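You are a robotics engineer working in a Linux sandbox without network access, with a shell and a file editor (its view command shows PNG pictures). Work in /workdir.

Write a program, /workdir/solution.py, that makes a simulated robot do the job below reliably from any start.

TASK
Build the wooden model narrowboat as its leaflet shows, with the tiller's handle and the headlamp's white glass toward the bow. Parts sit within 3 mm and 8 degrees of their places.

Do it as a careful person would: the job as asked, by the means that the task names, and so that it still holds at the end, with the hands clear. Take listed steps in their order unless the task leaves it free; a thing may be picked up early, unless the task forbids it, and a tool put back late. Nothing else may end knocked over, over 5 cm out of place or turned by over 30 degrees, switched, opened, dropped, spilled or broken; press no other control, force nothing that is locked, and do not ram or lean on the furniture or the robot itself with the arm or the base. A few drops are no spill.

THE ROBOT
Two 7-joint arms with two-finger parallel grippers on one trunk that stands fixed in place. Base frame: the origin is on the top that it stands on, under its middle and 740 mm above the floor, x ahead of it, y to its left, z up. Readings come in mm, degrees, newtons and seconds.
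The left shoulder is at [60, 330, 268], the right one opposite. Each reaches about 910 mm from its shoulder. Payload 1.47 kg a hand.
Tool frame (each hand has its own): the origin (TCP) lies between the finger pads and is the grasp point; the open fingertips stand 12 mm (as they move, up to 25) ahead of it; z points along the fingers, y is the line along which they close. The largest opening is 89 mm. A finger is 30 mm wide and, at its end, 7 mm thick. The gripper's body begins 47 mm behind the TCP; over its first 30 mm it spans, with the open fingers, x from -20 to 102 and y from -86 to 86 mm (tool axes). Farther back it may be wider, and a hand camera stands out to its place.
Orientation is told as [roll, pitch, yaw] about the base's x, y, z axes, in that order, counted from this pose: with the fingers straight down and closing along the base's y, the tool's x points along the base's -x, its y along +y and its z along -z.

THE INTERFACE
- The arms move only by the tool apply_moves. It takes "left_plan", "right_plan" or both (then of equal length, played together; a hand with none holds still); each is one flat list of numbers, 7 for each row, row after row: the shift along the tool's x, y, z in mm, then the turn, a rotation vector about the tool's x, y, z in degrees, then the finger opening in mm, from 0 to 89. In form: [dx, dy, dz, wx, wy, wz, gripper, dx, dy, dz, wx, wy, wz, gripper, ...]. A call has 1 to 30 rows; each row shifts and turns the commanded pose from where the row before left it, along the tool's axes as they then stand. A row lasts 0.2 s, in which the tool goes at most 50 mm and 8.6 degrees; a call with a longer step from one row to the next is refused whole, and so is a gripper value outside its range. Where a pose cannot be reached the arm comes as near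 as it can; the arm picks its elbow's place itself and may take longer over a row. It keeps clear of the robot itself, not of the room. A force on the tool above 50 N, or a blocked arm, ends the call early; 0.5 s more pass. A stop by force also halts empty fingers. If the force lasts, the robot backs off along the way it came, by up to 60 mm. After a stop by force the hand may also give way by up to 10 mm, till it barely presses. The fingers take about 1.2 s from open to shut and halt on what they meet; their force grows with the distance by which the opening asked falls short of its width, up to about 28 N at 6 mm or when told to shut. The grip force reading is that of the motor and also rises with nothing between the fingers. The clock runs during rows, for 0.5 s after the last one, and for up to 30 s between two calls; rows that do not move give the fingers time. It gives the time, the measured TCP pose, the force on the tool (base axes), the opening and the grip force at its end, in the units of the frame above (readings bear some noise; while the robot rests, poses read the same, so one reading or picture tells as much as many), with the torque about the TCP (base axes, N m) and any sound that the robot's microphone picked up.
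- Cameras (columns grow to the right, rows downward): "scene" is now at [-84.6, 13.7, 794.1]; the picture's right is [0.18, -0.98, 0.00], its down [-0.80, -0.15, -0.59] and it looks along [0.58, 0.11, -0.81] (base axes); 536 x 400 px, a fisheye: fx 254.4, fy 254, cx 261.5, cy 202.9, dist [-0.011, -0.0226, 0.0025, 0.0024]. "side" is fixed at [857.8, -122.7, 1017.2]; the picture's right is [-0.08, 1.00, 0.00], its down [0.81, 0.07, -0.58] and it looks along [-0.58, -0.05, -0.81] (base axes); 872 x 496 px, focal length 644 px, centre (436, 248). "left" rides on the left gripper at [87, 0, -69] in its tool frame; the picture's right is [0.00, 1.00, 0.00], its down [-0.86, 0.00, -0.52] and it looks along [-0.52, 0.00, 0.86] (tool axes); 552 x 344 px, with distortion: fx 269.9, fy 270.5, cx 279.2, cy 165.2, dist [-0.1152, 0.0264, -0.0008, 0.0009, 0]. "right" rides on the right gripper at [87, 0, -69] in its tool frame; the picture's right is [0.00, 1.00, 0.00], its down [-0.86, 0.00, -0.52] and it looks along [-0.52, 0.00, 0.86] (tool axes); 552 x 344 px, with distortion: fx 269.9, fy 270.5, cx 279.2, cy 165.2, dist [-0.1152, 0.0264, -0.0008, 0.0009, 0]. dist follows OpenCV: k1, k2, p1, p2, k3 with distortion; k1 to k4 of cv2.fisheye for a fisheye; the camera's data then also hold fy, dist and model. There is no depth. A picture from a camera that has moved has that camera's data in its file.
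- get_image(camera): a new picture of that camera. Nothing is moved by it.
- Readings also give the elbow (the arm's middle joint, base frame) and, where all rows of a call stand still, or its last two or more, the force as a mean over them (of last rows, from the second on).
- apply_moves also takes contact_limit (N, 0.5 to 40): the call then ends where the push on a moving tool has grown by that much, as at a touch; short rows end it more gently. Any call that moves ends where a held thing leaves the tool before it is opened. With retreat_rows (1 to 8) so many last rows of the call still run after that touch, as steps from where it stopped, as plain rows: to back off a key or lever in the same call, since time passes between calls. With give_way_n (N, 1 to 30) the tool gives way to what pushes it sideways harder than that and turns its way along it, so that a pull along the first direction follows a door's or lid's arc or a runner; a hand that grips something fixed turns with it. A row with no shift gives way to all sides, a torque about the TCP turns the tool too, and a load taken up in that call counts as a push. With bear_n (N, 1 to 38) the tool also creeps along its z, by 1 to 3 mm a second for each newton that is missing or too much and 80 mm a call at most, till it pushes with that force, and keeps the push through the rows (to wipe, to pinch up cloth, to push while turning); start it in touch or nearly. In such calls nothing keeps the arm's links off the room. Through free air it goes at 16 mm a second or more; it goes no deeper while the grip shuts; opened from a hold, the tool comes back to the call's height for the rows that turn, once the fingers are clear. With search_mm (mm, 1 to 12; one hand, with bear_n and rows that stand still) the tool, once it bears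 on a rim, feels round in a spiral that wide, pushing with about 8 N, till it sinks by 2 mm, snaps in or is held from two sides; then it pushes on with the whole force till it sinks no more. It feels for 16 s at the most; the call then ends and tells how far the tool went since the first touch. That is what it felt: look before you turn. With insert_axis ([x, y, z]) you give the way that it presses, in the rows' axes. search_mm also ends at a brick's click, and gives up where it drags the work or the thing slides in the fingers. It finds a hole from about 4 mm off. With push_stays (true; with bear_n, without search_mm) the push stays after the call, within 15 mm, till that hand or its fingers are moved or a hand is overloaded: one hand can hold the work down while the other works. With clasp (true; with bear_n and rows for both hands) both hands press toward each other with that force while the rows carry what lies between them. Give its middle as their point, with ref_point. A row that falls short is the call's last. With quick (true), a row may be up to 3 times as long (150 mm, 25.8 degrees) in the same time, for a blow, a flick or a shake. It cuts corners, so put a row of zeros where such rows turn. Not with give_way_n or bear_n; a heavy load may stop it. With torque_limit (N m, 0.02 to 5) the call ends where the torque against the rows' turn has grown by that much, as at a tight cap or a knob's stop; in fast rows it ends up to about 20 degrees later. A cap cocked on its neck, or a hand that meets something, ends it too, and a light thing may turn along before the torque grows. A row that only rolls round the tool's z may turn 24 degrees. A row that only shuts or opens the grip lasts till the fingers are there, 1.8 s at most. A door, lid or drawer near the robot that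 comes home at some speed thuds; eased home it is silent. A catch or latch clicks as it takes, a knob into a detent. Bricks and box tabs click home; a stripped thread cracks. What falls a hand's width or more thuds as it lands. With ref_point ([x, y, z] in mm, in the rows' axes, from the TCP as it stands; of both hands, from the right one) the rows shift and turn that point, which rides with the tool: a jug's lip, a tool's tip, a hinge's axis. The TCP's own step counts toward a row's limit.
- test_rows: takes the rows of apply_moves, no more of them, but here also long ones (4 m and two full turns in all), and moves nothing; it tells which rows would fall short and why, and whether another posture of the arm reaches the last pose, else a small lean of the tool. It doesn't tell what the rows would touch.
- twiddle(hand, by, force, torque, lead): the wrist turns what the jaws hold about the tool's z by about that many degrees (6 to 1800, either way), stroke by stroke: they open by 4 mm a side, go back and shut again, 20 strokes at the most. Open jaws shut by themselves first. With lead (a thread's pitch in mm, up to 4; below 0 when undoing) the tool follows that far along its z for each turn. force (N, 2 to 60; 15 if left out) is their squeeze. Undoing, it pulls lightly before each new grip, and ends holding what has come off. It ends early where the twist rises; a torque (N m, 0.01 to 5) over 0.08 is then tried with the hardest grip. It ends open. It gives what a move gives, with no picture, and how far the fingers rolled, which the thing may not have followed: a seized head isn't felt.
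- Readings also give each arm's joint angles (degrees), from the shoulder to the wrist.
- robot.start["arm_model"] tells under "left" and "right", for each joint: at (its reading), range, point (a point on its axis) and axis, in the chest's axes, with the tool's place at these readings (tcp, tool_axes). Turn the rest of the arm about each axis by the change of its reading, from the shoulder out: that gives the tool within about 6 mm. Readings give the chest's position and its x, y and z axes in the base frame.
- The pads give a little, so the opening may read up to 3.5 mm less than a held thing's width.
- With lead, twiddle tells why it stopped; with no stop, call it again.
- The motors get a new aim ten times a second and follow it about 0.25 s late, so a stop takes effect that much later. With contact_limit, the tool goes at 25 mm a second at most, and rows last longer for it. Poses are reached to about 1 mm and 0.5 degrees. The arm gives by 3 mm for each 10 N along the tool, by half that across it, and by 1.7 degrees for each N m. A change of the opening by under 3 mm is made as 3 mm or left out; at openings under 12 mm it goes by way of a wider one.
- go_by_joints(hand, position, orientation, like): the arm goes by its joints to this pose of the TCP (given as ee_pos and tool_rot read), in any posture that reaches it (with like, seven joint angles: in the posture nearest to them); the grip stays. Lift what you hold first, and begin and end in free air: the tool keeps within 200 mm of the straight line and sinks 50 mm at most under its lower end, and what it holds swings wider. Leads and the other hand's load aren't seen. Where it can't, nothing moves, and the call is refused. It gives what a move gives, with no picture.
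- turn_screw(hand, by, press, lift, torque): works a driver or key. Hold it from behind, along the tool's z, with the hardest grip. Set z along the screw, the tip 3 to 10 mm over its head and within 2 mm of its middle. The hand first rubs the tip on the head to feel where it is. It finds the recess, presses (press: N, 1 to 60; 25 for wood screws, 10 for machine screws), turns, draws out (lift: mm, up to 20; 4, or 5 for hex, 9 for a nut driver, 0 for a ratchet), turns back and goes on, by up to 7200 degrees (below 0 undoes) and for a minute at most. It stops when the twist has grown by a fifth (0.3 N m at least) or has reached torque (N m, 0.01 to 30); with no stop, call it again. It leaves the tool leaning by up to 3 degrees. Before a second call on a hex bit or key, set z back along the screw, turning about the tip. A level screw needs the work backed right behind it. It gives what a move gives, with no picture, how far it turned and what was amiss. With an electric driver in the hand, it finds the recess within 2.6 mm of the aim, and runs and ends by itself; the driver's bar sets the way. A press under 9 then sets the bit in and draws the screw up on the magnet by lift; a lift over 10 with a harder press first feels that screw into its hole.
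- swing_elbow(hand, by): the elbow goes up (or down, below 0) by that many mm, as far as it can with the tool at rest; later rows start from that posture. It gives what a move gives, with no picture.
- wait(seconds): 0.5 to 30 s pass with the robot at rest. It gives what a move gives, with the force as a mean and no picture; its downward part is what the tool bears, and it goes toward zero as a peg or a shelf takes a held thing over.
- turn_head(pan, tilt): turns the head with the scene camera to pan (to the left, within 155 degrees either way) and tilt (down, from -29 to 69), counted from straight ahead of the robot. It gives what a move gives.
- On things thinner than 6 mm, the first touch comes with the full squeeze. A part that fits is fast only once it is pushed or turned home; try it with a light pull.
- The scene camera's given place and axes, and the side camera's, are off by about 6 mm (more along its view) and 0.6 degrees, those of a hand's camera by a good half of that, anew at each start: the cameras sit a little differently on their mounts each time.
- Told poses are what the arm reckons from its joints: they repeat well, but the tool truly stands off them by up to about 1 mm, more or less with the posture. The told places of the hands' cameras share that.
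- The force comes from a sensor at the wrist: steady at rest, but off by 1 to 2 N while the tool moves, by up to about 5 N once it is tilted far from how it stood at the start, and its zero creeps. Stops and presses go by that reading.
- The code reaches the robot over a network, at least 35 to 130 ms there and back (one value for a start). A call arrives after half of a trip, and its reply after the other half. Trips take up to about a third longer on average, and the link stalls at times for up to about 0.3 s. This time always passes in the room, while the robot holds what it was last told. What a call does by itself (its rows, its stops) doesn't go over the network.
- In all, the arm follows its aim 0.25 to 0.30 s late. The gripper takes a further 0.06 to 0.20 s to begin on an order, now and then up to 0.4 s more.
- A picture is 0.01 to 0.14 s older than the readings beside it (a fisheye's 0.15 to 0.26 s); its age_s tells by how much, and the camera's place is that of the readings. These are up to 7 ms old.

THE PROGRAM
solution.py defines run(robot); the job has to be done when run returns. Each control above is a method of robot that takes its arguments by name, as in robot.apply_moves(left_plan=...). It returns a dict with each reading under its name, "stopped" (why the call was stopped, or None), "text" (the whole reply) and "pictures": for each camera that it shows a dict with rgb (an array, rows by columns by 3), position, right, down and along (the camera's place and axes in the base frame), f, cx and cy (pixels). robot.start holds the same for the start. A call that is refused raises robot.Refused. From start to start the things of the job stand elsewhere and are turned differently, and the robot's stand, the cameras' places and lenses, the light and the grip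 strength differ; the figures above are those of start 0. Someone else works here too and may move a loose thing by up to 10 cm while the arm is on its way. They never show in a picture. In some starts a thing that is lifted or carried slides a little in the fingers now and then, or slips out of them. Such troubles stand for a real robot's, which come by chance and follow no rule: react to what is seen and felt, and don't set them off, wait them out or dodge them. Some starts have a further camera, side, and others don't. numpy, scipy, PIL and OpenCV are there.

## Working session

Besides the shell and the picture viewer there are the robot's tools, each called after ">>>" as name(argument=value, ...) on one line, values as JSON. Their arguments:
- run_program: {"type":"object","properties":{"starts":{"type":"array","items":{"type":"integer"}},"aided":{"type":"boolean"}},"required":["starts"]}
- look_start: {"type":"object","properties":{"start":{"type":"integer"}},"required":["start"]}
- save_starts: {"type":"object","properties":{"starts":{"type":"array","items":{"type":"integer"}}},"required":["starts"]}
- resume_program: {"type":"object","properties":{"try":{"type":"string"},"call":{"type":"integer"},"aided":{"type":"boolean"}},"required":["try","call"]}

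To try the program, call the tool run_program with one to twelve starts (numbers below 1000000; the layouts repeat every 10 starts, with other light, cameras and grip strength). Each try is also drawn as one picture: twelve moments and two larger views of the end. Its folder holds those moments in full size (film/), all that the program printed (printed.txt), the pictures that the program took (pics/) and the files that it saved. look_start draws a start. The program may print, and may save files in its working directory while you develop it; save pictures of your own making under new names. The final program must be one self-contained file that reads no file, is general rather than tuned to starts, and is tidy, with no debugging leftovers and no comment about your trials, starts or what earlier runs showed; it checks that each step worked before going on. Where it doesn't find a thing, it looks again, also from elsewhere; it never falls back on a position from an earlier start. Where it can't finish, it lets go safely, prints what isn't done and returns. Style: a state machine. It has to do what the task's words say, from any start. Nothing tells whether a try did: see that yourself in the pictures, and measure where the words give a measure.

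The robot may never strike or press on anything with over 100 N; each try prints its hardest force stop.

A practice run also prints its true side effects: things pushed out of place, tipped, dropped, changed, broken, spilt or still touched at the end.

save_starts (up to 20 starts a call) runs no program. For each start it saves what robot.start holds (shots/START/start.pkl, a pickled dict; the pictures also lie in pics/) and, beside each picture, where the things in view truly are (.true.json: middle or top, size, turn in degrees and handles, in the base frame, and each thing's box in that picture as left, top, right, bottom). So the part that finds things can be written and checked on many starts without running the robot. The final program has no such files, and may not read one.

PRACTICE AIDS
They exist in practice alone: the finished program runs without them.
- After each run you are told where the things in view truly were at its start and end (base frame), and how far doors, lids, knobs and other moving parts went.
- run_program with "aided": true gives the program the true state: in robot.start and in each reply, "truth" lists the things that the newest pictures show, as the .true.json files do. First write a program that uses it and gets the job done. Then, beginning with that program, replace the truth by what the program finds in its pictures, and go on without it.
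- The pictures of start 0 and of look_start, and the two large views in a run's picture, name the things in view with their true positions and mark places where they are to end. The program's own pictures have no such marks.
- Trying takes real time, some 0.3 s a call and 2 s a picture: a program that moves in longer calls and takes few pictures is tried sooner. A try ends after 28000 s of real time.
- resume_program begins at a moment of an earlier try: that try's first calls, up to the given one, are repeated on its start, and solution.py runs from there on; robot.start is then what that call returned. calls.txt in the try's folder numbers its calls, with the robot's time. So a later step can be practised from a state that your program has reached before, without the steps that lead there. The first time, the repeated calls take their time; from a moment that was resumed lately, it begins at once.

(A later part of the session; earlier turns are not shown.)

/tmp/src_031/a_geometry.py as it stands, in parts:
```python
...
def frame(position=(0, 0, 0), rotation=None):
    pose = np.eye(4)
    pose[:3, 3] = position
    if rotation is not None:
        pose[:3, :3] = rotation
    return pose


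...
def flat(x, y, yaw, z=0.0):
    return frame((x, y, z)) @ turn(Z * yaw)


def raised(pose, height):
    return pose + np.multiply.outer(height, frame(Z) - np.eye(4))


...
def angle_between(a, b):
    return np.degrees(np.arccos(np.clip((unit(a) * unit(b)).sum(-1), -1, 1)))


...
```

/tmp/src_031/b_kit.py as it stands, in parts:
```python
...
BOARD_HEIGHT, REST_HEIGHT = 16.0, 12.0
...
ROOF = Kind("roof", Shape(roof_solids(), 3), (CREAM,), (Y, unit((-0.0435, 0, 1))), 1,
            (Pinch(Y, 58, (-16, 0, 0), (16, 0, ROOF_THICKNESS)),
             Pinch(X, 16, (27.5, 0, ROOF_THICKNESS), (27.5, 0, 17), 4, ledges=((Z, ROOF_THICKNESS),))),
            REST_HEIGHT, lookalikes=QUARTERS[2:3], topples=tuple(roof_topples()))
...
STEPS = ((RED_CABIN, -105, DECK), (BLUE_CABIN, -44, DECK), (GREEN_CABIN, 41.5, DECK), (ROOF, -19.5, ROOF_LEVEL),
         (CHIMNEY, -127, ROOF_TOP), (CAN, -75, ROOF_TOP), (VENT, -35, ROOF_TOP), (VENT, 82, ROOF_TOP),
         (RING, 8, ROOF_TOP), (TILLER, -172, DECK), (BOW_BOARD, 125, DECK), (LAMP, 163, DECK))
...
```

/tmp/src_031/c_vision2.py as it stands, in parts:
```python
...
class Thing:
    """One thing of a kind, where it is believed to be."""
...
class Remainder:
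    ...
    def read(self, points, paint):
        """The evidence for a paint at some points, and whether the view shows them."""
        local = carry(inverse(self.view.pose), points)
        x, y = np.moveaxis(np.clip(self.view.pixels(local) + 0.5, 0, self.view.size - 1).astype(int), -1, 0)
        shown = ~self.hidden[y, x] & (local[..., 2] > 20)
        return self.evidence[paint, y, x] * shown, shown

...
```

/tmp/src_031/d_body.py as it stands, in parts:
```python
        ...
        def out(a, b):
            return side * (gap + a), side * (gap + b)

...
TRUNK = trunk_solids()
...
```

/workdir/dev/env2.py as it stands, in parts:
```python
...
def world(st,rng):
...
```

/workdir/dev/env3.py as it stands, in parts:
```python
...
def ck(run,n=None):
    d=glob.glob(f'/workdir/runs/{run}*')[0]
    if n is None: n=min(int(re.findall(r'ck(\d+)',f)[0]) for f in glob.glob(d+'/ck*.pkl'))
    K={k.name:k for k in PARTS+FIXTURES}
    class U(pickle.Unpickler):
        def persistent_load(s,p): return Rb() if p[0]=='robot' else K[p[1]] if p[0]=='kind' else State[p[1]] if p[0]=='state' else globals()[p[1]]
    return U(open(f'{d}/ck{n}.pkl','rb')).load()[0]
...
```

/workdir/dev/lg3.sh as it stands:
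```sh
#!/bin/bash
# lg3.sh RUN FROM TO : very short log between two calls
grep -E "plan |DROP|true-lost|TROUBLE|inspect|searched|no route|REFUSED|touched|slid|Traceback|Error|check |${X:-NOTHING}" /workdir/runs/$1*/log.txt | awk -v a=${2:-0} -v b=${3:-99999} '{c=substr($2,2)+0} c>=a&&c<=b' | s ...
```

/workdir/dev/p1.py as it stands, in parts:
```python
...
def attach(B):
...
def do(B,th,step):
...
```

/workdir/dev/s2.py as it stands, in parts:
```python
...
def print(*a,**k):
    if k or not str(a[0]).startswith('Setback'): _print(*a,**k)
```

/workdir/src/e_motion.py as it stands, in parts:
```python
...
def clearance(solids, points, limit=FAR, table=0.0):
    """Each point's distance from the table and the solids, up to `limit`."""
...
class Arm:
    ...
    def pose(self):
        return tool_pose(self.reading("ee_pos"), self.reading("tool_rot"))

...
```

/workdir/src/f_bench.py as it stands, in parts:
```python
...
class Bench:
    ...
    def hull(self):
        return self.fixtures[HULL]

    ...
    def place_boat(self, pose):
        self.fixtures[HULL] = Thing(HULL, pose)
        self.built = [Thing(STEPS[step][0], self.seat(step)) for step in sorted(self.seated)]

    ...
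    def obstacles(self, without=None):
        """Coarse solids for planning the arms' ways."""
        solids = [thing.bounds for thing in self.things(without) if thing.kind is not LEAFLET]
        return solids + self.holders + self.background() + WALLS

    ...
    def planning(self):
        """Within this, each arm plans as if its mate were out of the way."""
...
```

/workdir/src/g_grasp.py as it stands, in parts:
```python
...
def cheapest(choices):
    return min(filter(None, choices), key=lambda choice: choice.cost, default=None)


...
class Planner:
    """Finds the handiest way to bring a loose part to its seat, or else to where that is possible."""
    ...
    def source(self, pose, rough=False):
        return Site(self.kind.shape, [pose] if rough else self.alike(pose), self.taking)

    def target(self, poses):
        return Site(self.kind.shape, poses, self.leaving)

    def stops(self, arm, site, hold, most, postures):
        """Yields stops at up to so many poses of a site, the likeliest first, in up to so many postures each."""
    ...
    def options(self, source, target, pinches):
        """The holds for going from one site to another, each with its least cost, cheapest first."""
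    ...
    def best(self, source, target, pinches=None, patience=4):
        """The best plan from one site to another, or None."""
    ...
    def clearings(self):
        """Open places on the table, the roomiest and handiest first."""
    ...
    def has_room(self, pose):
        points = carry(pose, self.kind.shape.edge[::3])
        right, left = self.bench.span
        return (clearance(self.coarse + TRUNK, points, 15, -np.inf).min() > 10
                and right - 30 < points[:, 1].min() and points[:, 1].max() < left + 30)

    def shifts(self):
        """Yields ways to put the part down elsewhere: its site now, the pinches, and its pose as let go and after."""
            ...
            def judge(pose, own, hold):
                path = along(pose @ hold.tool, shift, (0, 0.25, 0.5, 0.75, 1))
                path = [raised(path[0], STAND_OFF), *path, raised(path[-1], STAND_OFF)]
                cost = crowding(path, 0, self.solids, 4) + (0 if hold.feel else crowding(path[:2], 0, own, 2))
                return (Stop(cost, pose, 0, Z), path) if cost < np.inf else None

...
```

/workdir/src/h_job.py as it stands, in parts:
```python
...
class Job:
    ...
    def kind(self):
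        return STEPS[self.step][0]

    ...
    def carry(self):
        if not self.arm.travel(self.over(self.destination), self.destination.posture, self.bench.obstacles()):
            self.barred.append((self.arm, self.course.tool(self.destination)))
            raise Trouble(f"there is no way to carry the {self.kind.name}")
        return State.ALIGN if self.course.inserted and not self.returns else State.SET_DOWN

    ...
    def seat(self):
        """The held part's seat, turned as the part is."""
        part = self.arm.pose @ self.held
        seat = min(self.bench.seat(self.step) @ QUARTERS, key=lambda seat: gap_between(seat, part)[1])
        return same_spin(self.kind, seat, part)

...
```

```bash
cd /workdir; for s in 237 238; do echo == $s; X="find boat|== RELOC|stock|boat 0.[0-4]" W=125 dev/lg3.sh 037_start$s | sed -n '/plan ro/,/plan tiller/p' | head -48; done; sed -n '/^def roof_solids/,/^def /p;/^def roof_topples/,/^STEPS/p' src/b_kit.py | head -60
```

```text
== 237
c388 plan roof@[367 62 20]t0m0.8 left 23 seat 58 0.0 0.0
c410 DROP roalign [178 48 167] hull [-19 -46 168] 0.0
c417 true-lost ro[137 51 8.0] hull [-20 -87 8.9] tilt 178 yaw -97
c417 true-lost rorest [367 62 6.0] hull [-44 141 7.0] tilt 0 yaw -92
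c420 stock 15 (roof@[137 50 7.6]t178m0.8) missing ()
c420 plan roof@[137 50 7.6]t178m0.8 left 13 detour DRAG 0.0 0.0
c434 true-lost ro[101 53 8.0] hull [-19 -124 8.8] tilt 178 yaw -97
c437 stock 15 (roof@[100 53 7.9]t178m0.9) missing ()
c437 TROUBLE there is no way to take roof
c443 stock 15 (roof@[100 53 7.9]t178m0.8) missing ()
c443 TROUBLE there is no way to take roof
c449 stock 15 (roof@[100 53 7.8]t178m0.9) missing ()
c449 TROUBLE there is no way to take roof
c455 stock 15 (roof@[100 53 7.7]t178m0.9) missing ()
c455 TROUBLE there is no way to take roof
c461 stock 15 (roof@[100 53 7.6]t178m0.9) missing ()
c461 TROUBLE there is no way to take roof
c467 stock 15 (roof@[100 52 7.9]t178m0.8) missing ()
c467 TROUBLE there is no way to take roof
c473 stock 15 (roof@[100 52 7.8]t178m0.9) missing ()
c473 TROUBLE there is no way to take roof
c479 stock 15 (roof@[100 52 7.9]t178m0.8) missing ()
c479 TROUBLE there is no way to take roof
c482 true-lost tiller [390 -258 6.0] hull [274 181 6.3] tilt 90 yaw 129
c485 stock 15 (tiller@[389 -257 5.7]t90m0.7) missing ()
c485 plan tiller@[389 -257 5.7]t90m0.7 left 110 seat 12 0.0 89
== 238
c415 plan roof@[372 137 20]t0m0.0 right 19 seat 58 0.0 0.0
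c435 DROP roalign [203 207 167] hull [-19 -65 167] 0.0
c442 true-lost ro[115 190 8.0] hull [-2.5 -153 8.0] tilt 178 yaw -110
c442 true-lost rorest [372 137 6.0] hull [52 103 6.1] tilt 0 yaw -89
c445 stock 15 (roof@[113 189 8.2]t178m0.7) missing ()
c445 plan roof@[113 189 8.2]t178m0.7 right 1345 detour 58 0.0 0.0
c471 check [161 -134 -58] (223 178)
c471 plan roof@[135 45 8.9]t178m0.0 right 1345 detour 58 0.0 0.0
c491 check [161 -135 -59] (223 177)
c491 plan roof@[134 45 8.7]t178m0.0 right 1352 detour 58 0.0 0.0
c510 check [162 -135 -59] (224 177)
c510 plan roof@[135 45 8.4]t178m0.0 right 1332 detour 58 0.0 0.0
c543 check [281 -151 -59] (328 179)
c543 plan roof@[119 -74 8.4]t178m0.0 right 1346 detour 58 0.0 0.0
c586 check [41 -148 -59] (172 177)
c586 plan roof@[120 165 8.5]t178m0.0 right 1320 detour 58 0.0 0.0
c616 check [161 -134 -59] (223 177)
c616 plan roof@[135 45 8.5]t178m0.0 right 1345 detour 58 0.0 0.0
c647 check [41 -148 -59] (172 177)
c647 plan roof@[120 165 8.9]t178m0.0 right 1315 detour 58 0.0 0.0
c666 check [41 -148 -59] (172 177)
c666 plan roof@[120 165 8.6]t178m0.0 right 1324 detour 58 0.0 0.0
c696 check [281 -151 -59] (328 179)
c696 plan tiller@[227 -43 6.6]t90m0.6 right 188 detour 12 45 45
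def roof_solids():
    top = ROOF_THICKNESS
    solids = [block(245, 58, 0, top, CREAM)] + rod(8, top, top + 8, PINE, 27.5)
    solids += [box((-118.5, 118.5), (side * 24.5, side * 28.7), (top, top + 2), RED) for side in (-1, 1)]
    for x in (-107.5, -85.5, -55.5, -15.5, 61, 101.5):
        solids += rod(3.2, -INK, top + INK, BLACK, x, sides=12)
    return solids


def striped(heights, paints, piece):
def roof_topples():
    """A roof on its back is turned over by one end; one that stands or leans on an edge is laid down by the other."""
    for side in (-1, 1):
        by_end = Pinch(Y, 58, (side * 104 - 16, 0, 0), (side * 104 + 16, 0, ROOF_THICKNESS))
        by_edge = tuple(Pinch(Z, 11, (x - 16, side * 26.5 - 2, 5.5), (x + 16, side * 26.5 + 2, 5.5), abs(x) / 25)
                        for x in (0, -100, 100))
        yield Topple(carry(turn(Y * side * 45), -Z), -Z, (by_end,))
        yield Topple(*leaning(-side * 65), -Z, by_edge)


def tiller_topples():
    """A tiller whose handle points up is taken by its ends and rolled onto its side."""
    by_ends = Pinch(Z, 58.3, (-3, -3, 20.15), (3, 3, 20.15))
    return (Topple(carry(turn(Z * side * 55), -X), -side * Y, (by_ends,)) for side in (-1, 1))


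ROUND = 24
QUARTERS = [turn(Z * angle) for angle in (0, 90, 180, 270)]
HULL = Kind("hull", Shape(plinth_solids() + hull_solids(), 4, 2400), (GREY,))
PEG_BOARD = Kind("peg board", Shape(peg_board_solids(), 4), (WALNUT,),
                 sought=Shape(peg_board_solids() + [block(270, 200, 0, INK, TABLE)], 50, 900))
LEAFLET = Kind("leaflet", Shape(leaflet_solids(), 6), (WHITE,),
               sought=Shape(leaflet_solids(70) + [box((-24, -2), (-235, 235), (0, INK), TABLE)], 50, 600))
RED_CABIN, BLUE_CABIN = cabin("red cabin", 70, RED, True), cabin("blue cabin", 50, BLUE, False)
GREEN_CABIN = cabin("green cabin", 119, GREEN, True)
ROOF = Kind("roof", Shape(roof_solids(), 3), (CREAM,), (Y, unit((-0.0435, 0, 1))), 1,
            (Pinch(Y, 58, (-16, 0, 0), (16, 0, ROOF_THICKNESS)),
             Pinch(X, 16, (27.5, 0, ROOF_THICKNESS), (27.5, 0, 17), 4, ledges=((Z, ROOF_THICKNESS),))),
            REST_HEIGHT, lookalikes=QUARTERS[2:3], topples=tuple(roof_topples()))
CHIMNEY = Kind("chimney", Shape(chimney_solids()), (BLACK, BRASS), leaning(90, 180), ROUND,
               (Pinch(Y, 13.6, (0, 0, 0), (0, 0, 36)),))
CAN = Kind("water can", Shape(can_solids()), (YELLOW,), leaning(91.6, 150), ROUND,
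           (Pinch(Y, 20.6, (0, 0, 0), (0, 0, 18)),))
VENT = Kind("vent", Shape(vent_solids()), (BRASS,), leaning(60, 90, 180), ROUND,
            (Pinch(Y, 20, (0, 0, 5), (0, 0, 11)),), count=2, topples=(Topple(*leaning(105, 90)),))
RING = Kind("life ring", Shape(ring_solids()), (ORANGE,), leaning(25, 50, 90), ROUND,
            (Pinch(Y, 33, (0, 0, 0), (0, 0, 9)),))
TILLER = Kind("tiller", Shape(tiller_solids()), (RED,), (Y, -Y, -X), 1,
              (Pinch(X, 12, (0, -6, 0), (0, 6, 25)), Pinch(Y, 12, (-6, 0, 20), (6, 0, 49))), tippy=True,
              lookalikes=QUARTERS[1:], topples=tuple(tiller_topples()))
LAMP = Kind("headlamp", Shape(lamp_solids()), (BRASS,), tuple(unit(np.array([X, -X, Y, -Y]) - 0.18 * Z)), 1,
            (Pinch(Y, 15.8, (-4.2, 0, 17), (7, 0, 21)), Pinch(X, 16.7, (0, -2.5, 16.5), (0, 2.5, 21.5), 3)),
            lookalikes=QUARTERS[1:])
BOW_BOARD = Kind("bow board", Shape(bow_board_solids()), (BLUE,), (X,), 2,
                 (Pinch(Y, 51.4, (-4, 0, 0), (4, 0, 10)), Pinch(X, 8, (0, -12, 0), (0, 12, 30), 4)), BOARD_HEIGHT,
                 tippy=True)
FIXTURES, CABINS = (HULL, PEG_BOARD, LEAFLET), (RED_CABIN, BLUE_CABIN, GREEN_CABIN)

ROOF_LEVEL = DECK + CABIN_HEIGHT
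ROOF_TOP = ROOF_LEVEL + ROOF_THICKNESS
```

```bash
cd /workdir && cat > /tmp/t.py <<'EOF'
exec(open('/workdir/dev/env3.py').read())
import sys
for R,c in (('037_start238',445),('037_start238',471),('037_start237',420),('037_start237',437)):
    job=ck(R,c); B=job.bench; th=[t for t in B.loose if t.kind is ROOF][0]
    P=Planner(B,th,B.seat(3),[]); print(R,c,th.centre.round(),np.round(B.span),[tuple(s[:2]) for s in map(np.ndarray.tolist,P.clearings())])
    with B.planning():
        for source,pinches,*sides in list(P.shifts())[:-1]:
            before,after=(frame(-carry(s,ROOF.shape.centre)*[1,1,0])@s for s in sides)
            tgt=P.target([flat(400,-300,0)@before]); opts=P.options(source,tgt,pinches)
            takes=[(l,h) for l,h in opts if source.judge(0,h) and any(cheapest(P.stops(a,source,h,2,1)) for a in B.arms)]
            print('  up',before[2,2].round(2),after[2,2].round(2),len(opts),len(takes),[round(angle_between((P.pose@h.tool)[:3,2],-Z)) for l,h in takes[:6]],end=' ')
            if takes and after[2,2]>.9:
                t=time.time(); room=[(x,y,h) for x in range(120,481,40) for y in range(-400,520,40) for h in range(0,360,30) if P.has_room(flat(x,y,h)@after)]
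                ok=[]
                for x,y,h in room[::max(1,len(room)//40)]:
                    p=P.best(source,P.target([flat(x,y,h)@before]),pinches,1)
                    if p: ok.append((x,y,h,round(p.cost)))
                print('room',len(room),sorted({r[:2] for r in room}),'ok',ok,round(time.time()-t),end='')
            print()
EOF
python /tmp/t.py | cut -c1-700
```

```text
037_start238 445 [114. 190.   8.] [-330.  508.] [(135, 45), (450, -270), (120, -75), (120, 165)]
  up -1.0 -1.0 78 15 [0, 0, 15, 30, 0, 0] 
  up 1.0 1.0 0 0 [] 
  up 0.0 0.0 6 0 [] 
  up 0.71 1.0 14 0 [] 
  up 0.42 1.0 0 0 [] 
  up 0.71 1.0 24 0 [] 
  up 0.42 1.0 0 0 [] 
037_start238 471 [135.  45.   9.] [-330.  508.] [(135, 45), (450, -270), (120, -75), (120, 165)]
  up -1.0 -1.0 78 21 [0, 0, 15, 30, 0, 0] 
  up 1.0 1.0 0 0 [] 
  up 0.0 0.0 6 0 [] 
  up 0.71 1.0 14 0 [] 
  up 0.42 1.0 0 0 [] 
  up 0.71 1.0 24 0 [] 
  up 0.42 1.0 0 0 [] 
037_start237 420 [137.  51.   8.] [-466.  478.] [(360, 375), (480, 360), (360, 240), (240, 405)]
  up -1.0 -1.0 78 0 [] 
  up 1.0 1.0 0 0 [] 
  up 0.0 0.0 6 0 [] 
  up 0.71 1.0 14 0 [] 
  up 0.42 1.0 0 0 [] 
  up 0.71 1.0 24 0 [] 
  up 0.42 1.0 0 0 [] Traceback (most recent call last):
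  File "/tmp/t.py", line 4, in <module>
    job=ck(R,c); B=job.bench; th=[t for t in B.loose if t.kind is ROOF][0]
                                 ~~~~~~~~~~~~~~~~~~~~~~~~~~~~~~~~~~~~~~^^^
IndexError: list index out of range
```

```bash
cd /workdir && grep -h "DROP" runs/037_start*/log.txt | awk '{print $4,$5}' | sed 's/ \(lift\|first\|later\|align\)//' | sort | uniq -c | tr '\n' ' '; sed -n '/^def roof_rest_solids/,/^$/p' src/b_kit.py; cat > dev/p5.py <<'EOF'
"""upside-down roof beside the boat: p5.py LAYOUTS SIDES"""
import sys; A=sys.argv[1:]; sys.argv=sys.argv[:1]; __name__='x'
exec(open('/workdir/dev/p1.py').read())
for st in map(int,A[0].split(',')):
  for side in map(float,A[1].split(',')):
    step=3; kind=ROOF; rest=ROOF.stands[2]
    rng=np.random.default_rng(st); B=world(10+st,rng); attach(B); out=[]
    for s in range(step+1): B.loose.remove(t0:=next(t for t in B.loose if t.kind is STEPS[s][0]))
    B.seated=set(range(step)); B.place_boat(B.hull.pose)
    for _ in range(300):
        P=B.hull.pose@flat(-20+rng.normal(0,10+_/3),side+rng.normal(0,5+_/10),rng.normal(0,6)+180*rng.integers(2))@frame(-carry(rest,kind.shape.centre)*[1,1,0])@rest
        P=raised(P,REST_HEIGHT*(clearance(B.holders,carry(P,kind.shape.edge),table=-np.inf).min()<0))
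        if clearance([s for s in B.obstacles() if s not in B.holders]+TRUNK,carry(P,kind.shape.edge),table=-np.inf).min()>4: break
    th=Thing(kind,P); B.loose.append(th)
    for k in range(6):
        r,txt=do(B,th,step); out.append(txt[5:] if txt[0]=='r' else txt)
        if r in (None,True): break
        th=r
    print(st,side,'OK' if r is True else 'FAIL','|'.join(out),flush=True)
EOF
(DROP=1 python dev/p5.py 0,1,2,3,4 110,-100 > /tmp/a.txt 2>&1 &) ; DROP=1 python dev/p5.py 5,6,7,8,9 110,-100 > /tmp/b.txt 2>&1; sleep 20; cat /tmp/a.txt /tmp/b.txt | cut -c1-230
```

```text
      6 blue cabin       3 bow board       4 chimney       5 green cabin       2 headlamp       3 life ring       4 red cabin       3 roof       6 tiller       7 vent       5 water can def roof_rest_solids():
    return [block(12, 60, 0, REST_HEIGHT, PINE, x) for x in (-75, 75)] + [block(138, 12, 0, 4, PINE)]

0 110.0 OK 178 r175 60/77 DET[315 189]T|0 r26 0/0
0 -100.0 FAIL DRAG l7 0 [-50. -14.] low2.6 3s|DRAG l8 0 [-50.  14.] low2.6 4s|DRAG l8 20 [-52.   0.] low2.6 2s|NONE[72 65]^178 21s
1 110.0 OK 178 l181 60/77 DET[290 418]T|0 l42 0/0
1 -100.0 FAIL DRAG r7 0 [-18. -31.] low16.3 4s|NONE[ 78 115]^178 17s
2 110.0 OK 178 r170 60/77 DET[ 480 -426] 5+2sT|0 r28 0/0
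2 -100.0 OK 178 r180 45/88 DET[ 480 -426] 6+7sT|0 r29 0/0
3 110.0 FAIL 178 r1352 15/15 DET[330 332] 5+1s|178 r1354 0/0 DET[330 332]|178 r1339 0/0 DET[330 332]|178 r1336 0/0 DET[330 332]|178 r1318 0/0 DET[330 332]|178 r1322 0/0 DET[330 332]
3 -100.0 FAIL 178 l1415 30/30 DET[330 332]|178 r1336 0/0 DET[330 332]|178 r1341 0/0 DET[330 332]|178 r1328 0/0 DET[330 332]|178 r1331 0/0 DET[330 332]|178 r1338 0/0 DET[330 332]
4 110.0 OK 178 l132 45/88 DET[360 355] 3+7sT|0 l31 0/0
4 -100.0 OK 178 r1390 15/15 DETR[360 349] 12+1s|178 l1344 0/0 DET[465 394]|178 r175 60/77 DET[360 343] 4+3sT|0 l33 0/0
5 110.0 FAIL 178 l1342 0/0 DET[330 405] 8+1s|178 l1320 0/0 DET[330 405]|178 l1349 0/0 DET[330 405]|178 l1322 0/0 DET[330 405]|178 l1323 0/0 DET[330 405]|178 l1342 0/0 DET[330 405]
5 -100.0 FAIL 178 l1401 30/30 DETR[330 405] 3+4s|178 l1361 0/0 DET[330 405]|178 l1322 0/0 DET[330 405]|178 l1341 0/0 DET[330 405]|178 l1341 0/0 DET[330 405]|178 l1322 0/0 DET[330 405]
6 110.0 OK 178 l136 45/88 DET[348 290] 3+1sT|0 r32 0/0
6 -100.0 OK DRAG l12 0 [ -0. -36.] low16.3 3s|178 l1387 30/30 DET[345 285] 5+2s|178 l152 60/73 DET[350 288]T|0 l29 0/0
7 110.0 OK 178 l168 60/77 DET[360 351]T|0 l28 0/0
7 -100.0 FAIL DRAG r13 0 [-18. -31.] low16.3 3s|NONE[96 72]^178 19s
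8 110.0 FAIL 178 l1355 15/15 DET[135  45] 12+1s|178 l1387 15/15 DET[135  45]|178 l1360 15/15 DET[135  45]|178 l1375 15/15 DET[135  45]|178 l1381 15/15 DET[135  45]|178 l1369 15/15 DET[135  45]
8 -100.0 FAIL 178 r1419 45/45 DET[135  45] 14+8s|178 r1374 15/15 DET[135  45]|178 r1364 15/15 DET[135  45]|178 r1399 0/0 DETR[135  45]|178 r1358 15/15 DET[135  45]|178 r1381 15/15 DET[135  45]
9 110.0 FAIL 178 l1337 0/0 DET[360 300]|178 l1327 0/0 DET[360 300]|178 l1343 0/0 DET[360 300]|178 l1349 0/0 DET[360 300]|178 l1321 0/0 DET[360 300]|178 l1313 0/0 DET[360 300]
9 -100.0 FAIL DRAG r6 0 [-25. -25.] low16.3 4s|NONE[ 81 125]^178 13s
```

```bash
cd /workdir && ls && wc -l src/* && cat build.py
```

```text
build.py
dev
pics
runs
sheet.py
shots
solution.py
src
start0
v
   222 src/a_geometry.py
   244 src/b_kit.py
   220 src/c_vision.py
   328 src/c_vision2.py
   153 src/d_body.py
   345 src/e_motion.py
   311 src/f_bench.py
   407 src/g_grasp.py
   526 src/h_job.py
  2756 total
"""build.py final | dev [extra files]: LOG(/SHOW( lines are dev-only."""
import sys,glob,re
text=''.join(open(f).read() for f in sorted(glob.glob('/workdir/src/*.py')))
if sys.argv[1]=='final':
    text=''.join(l for l in text.splitlines(True) if not re.match(r'\s*(LOG|SHOW)\(',l))
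else:
    text+=open('/workdir/dev/hook.py').read()+''.join(open(f).read() if f[0]!='@' else 'RESUME=%r\n'%glob.glob('/workdir/runs/%s*/ck%s.pkl'%tuple(f[1:].split(':')))[0] for f in sys.argv[2:])
compile(text,'solution.py','exec'); open('/workdir/solution.py','w').write(text); print(len(text.splitlines()),'lines')
```

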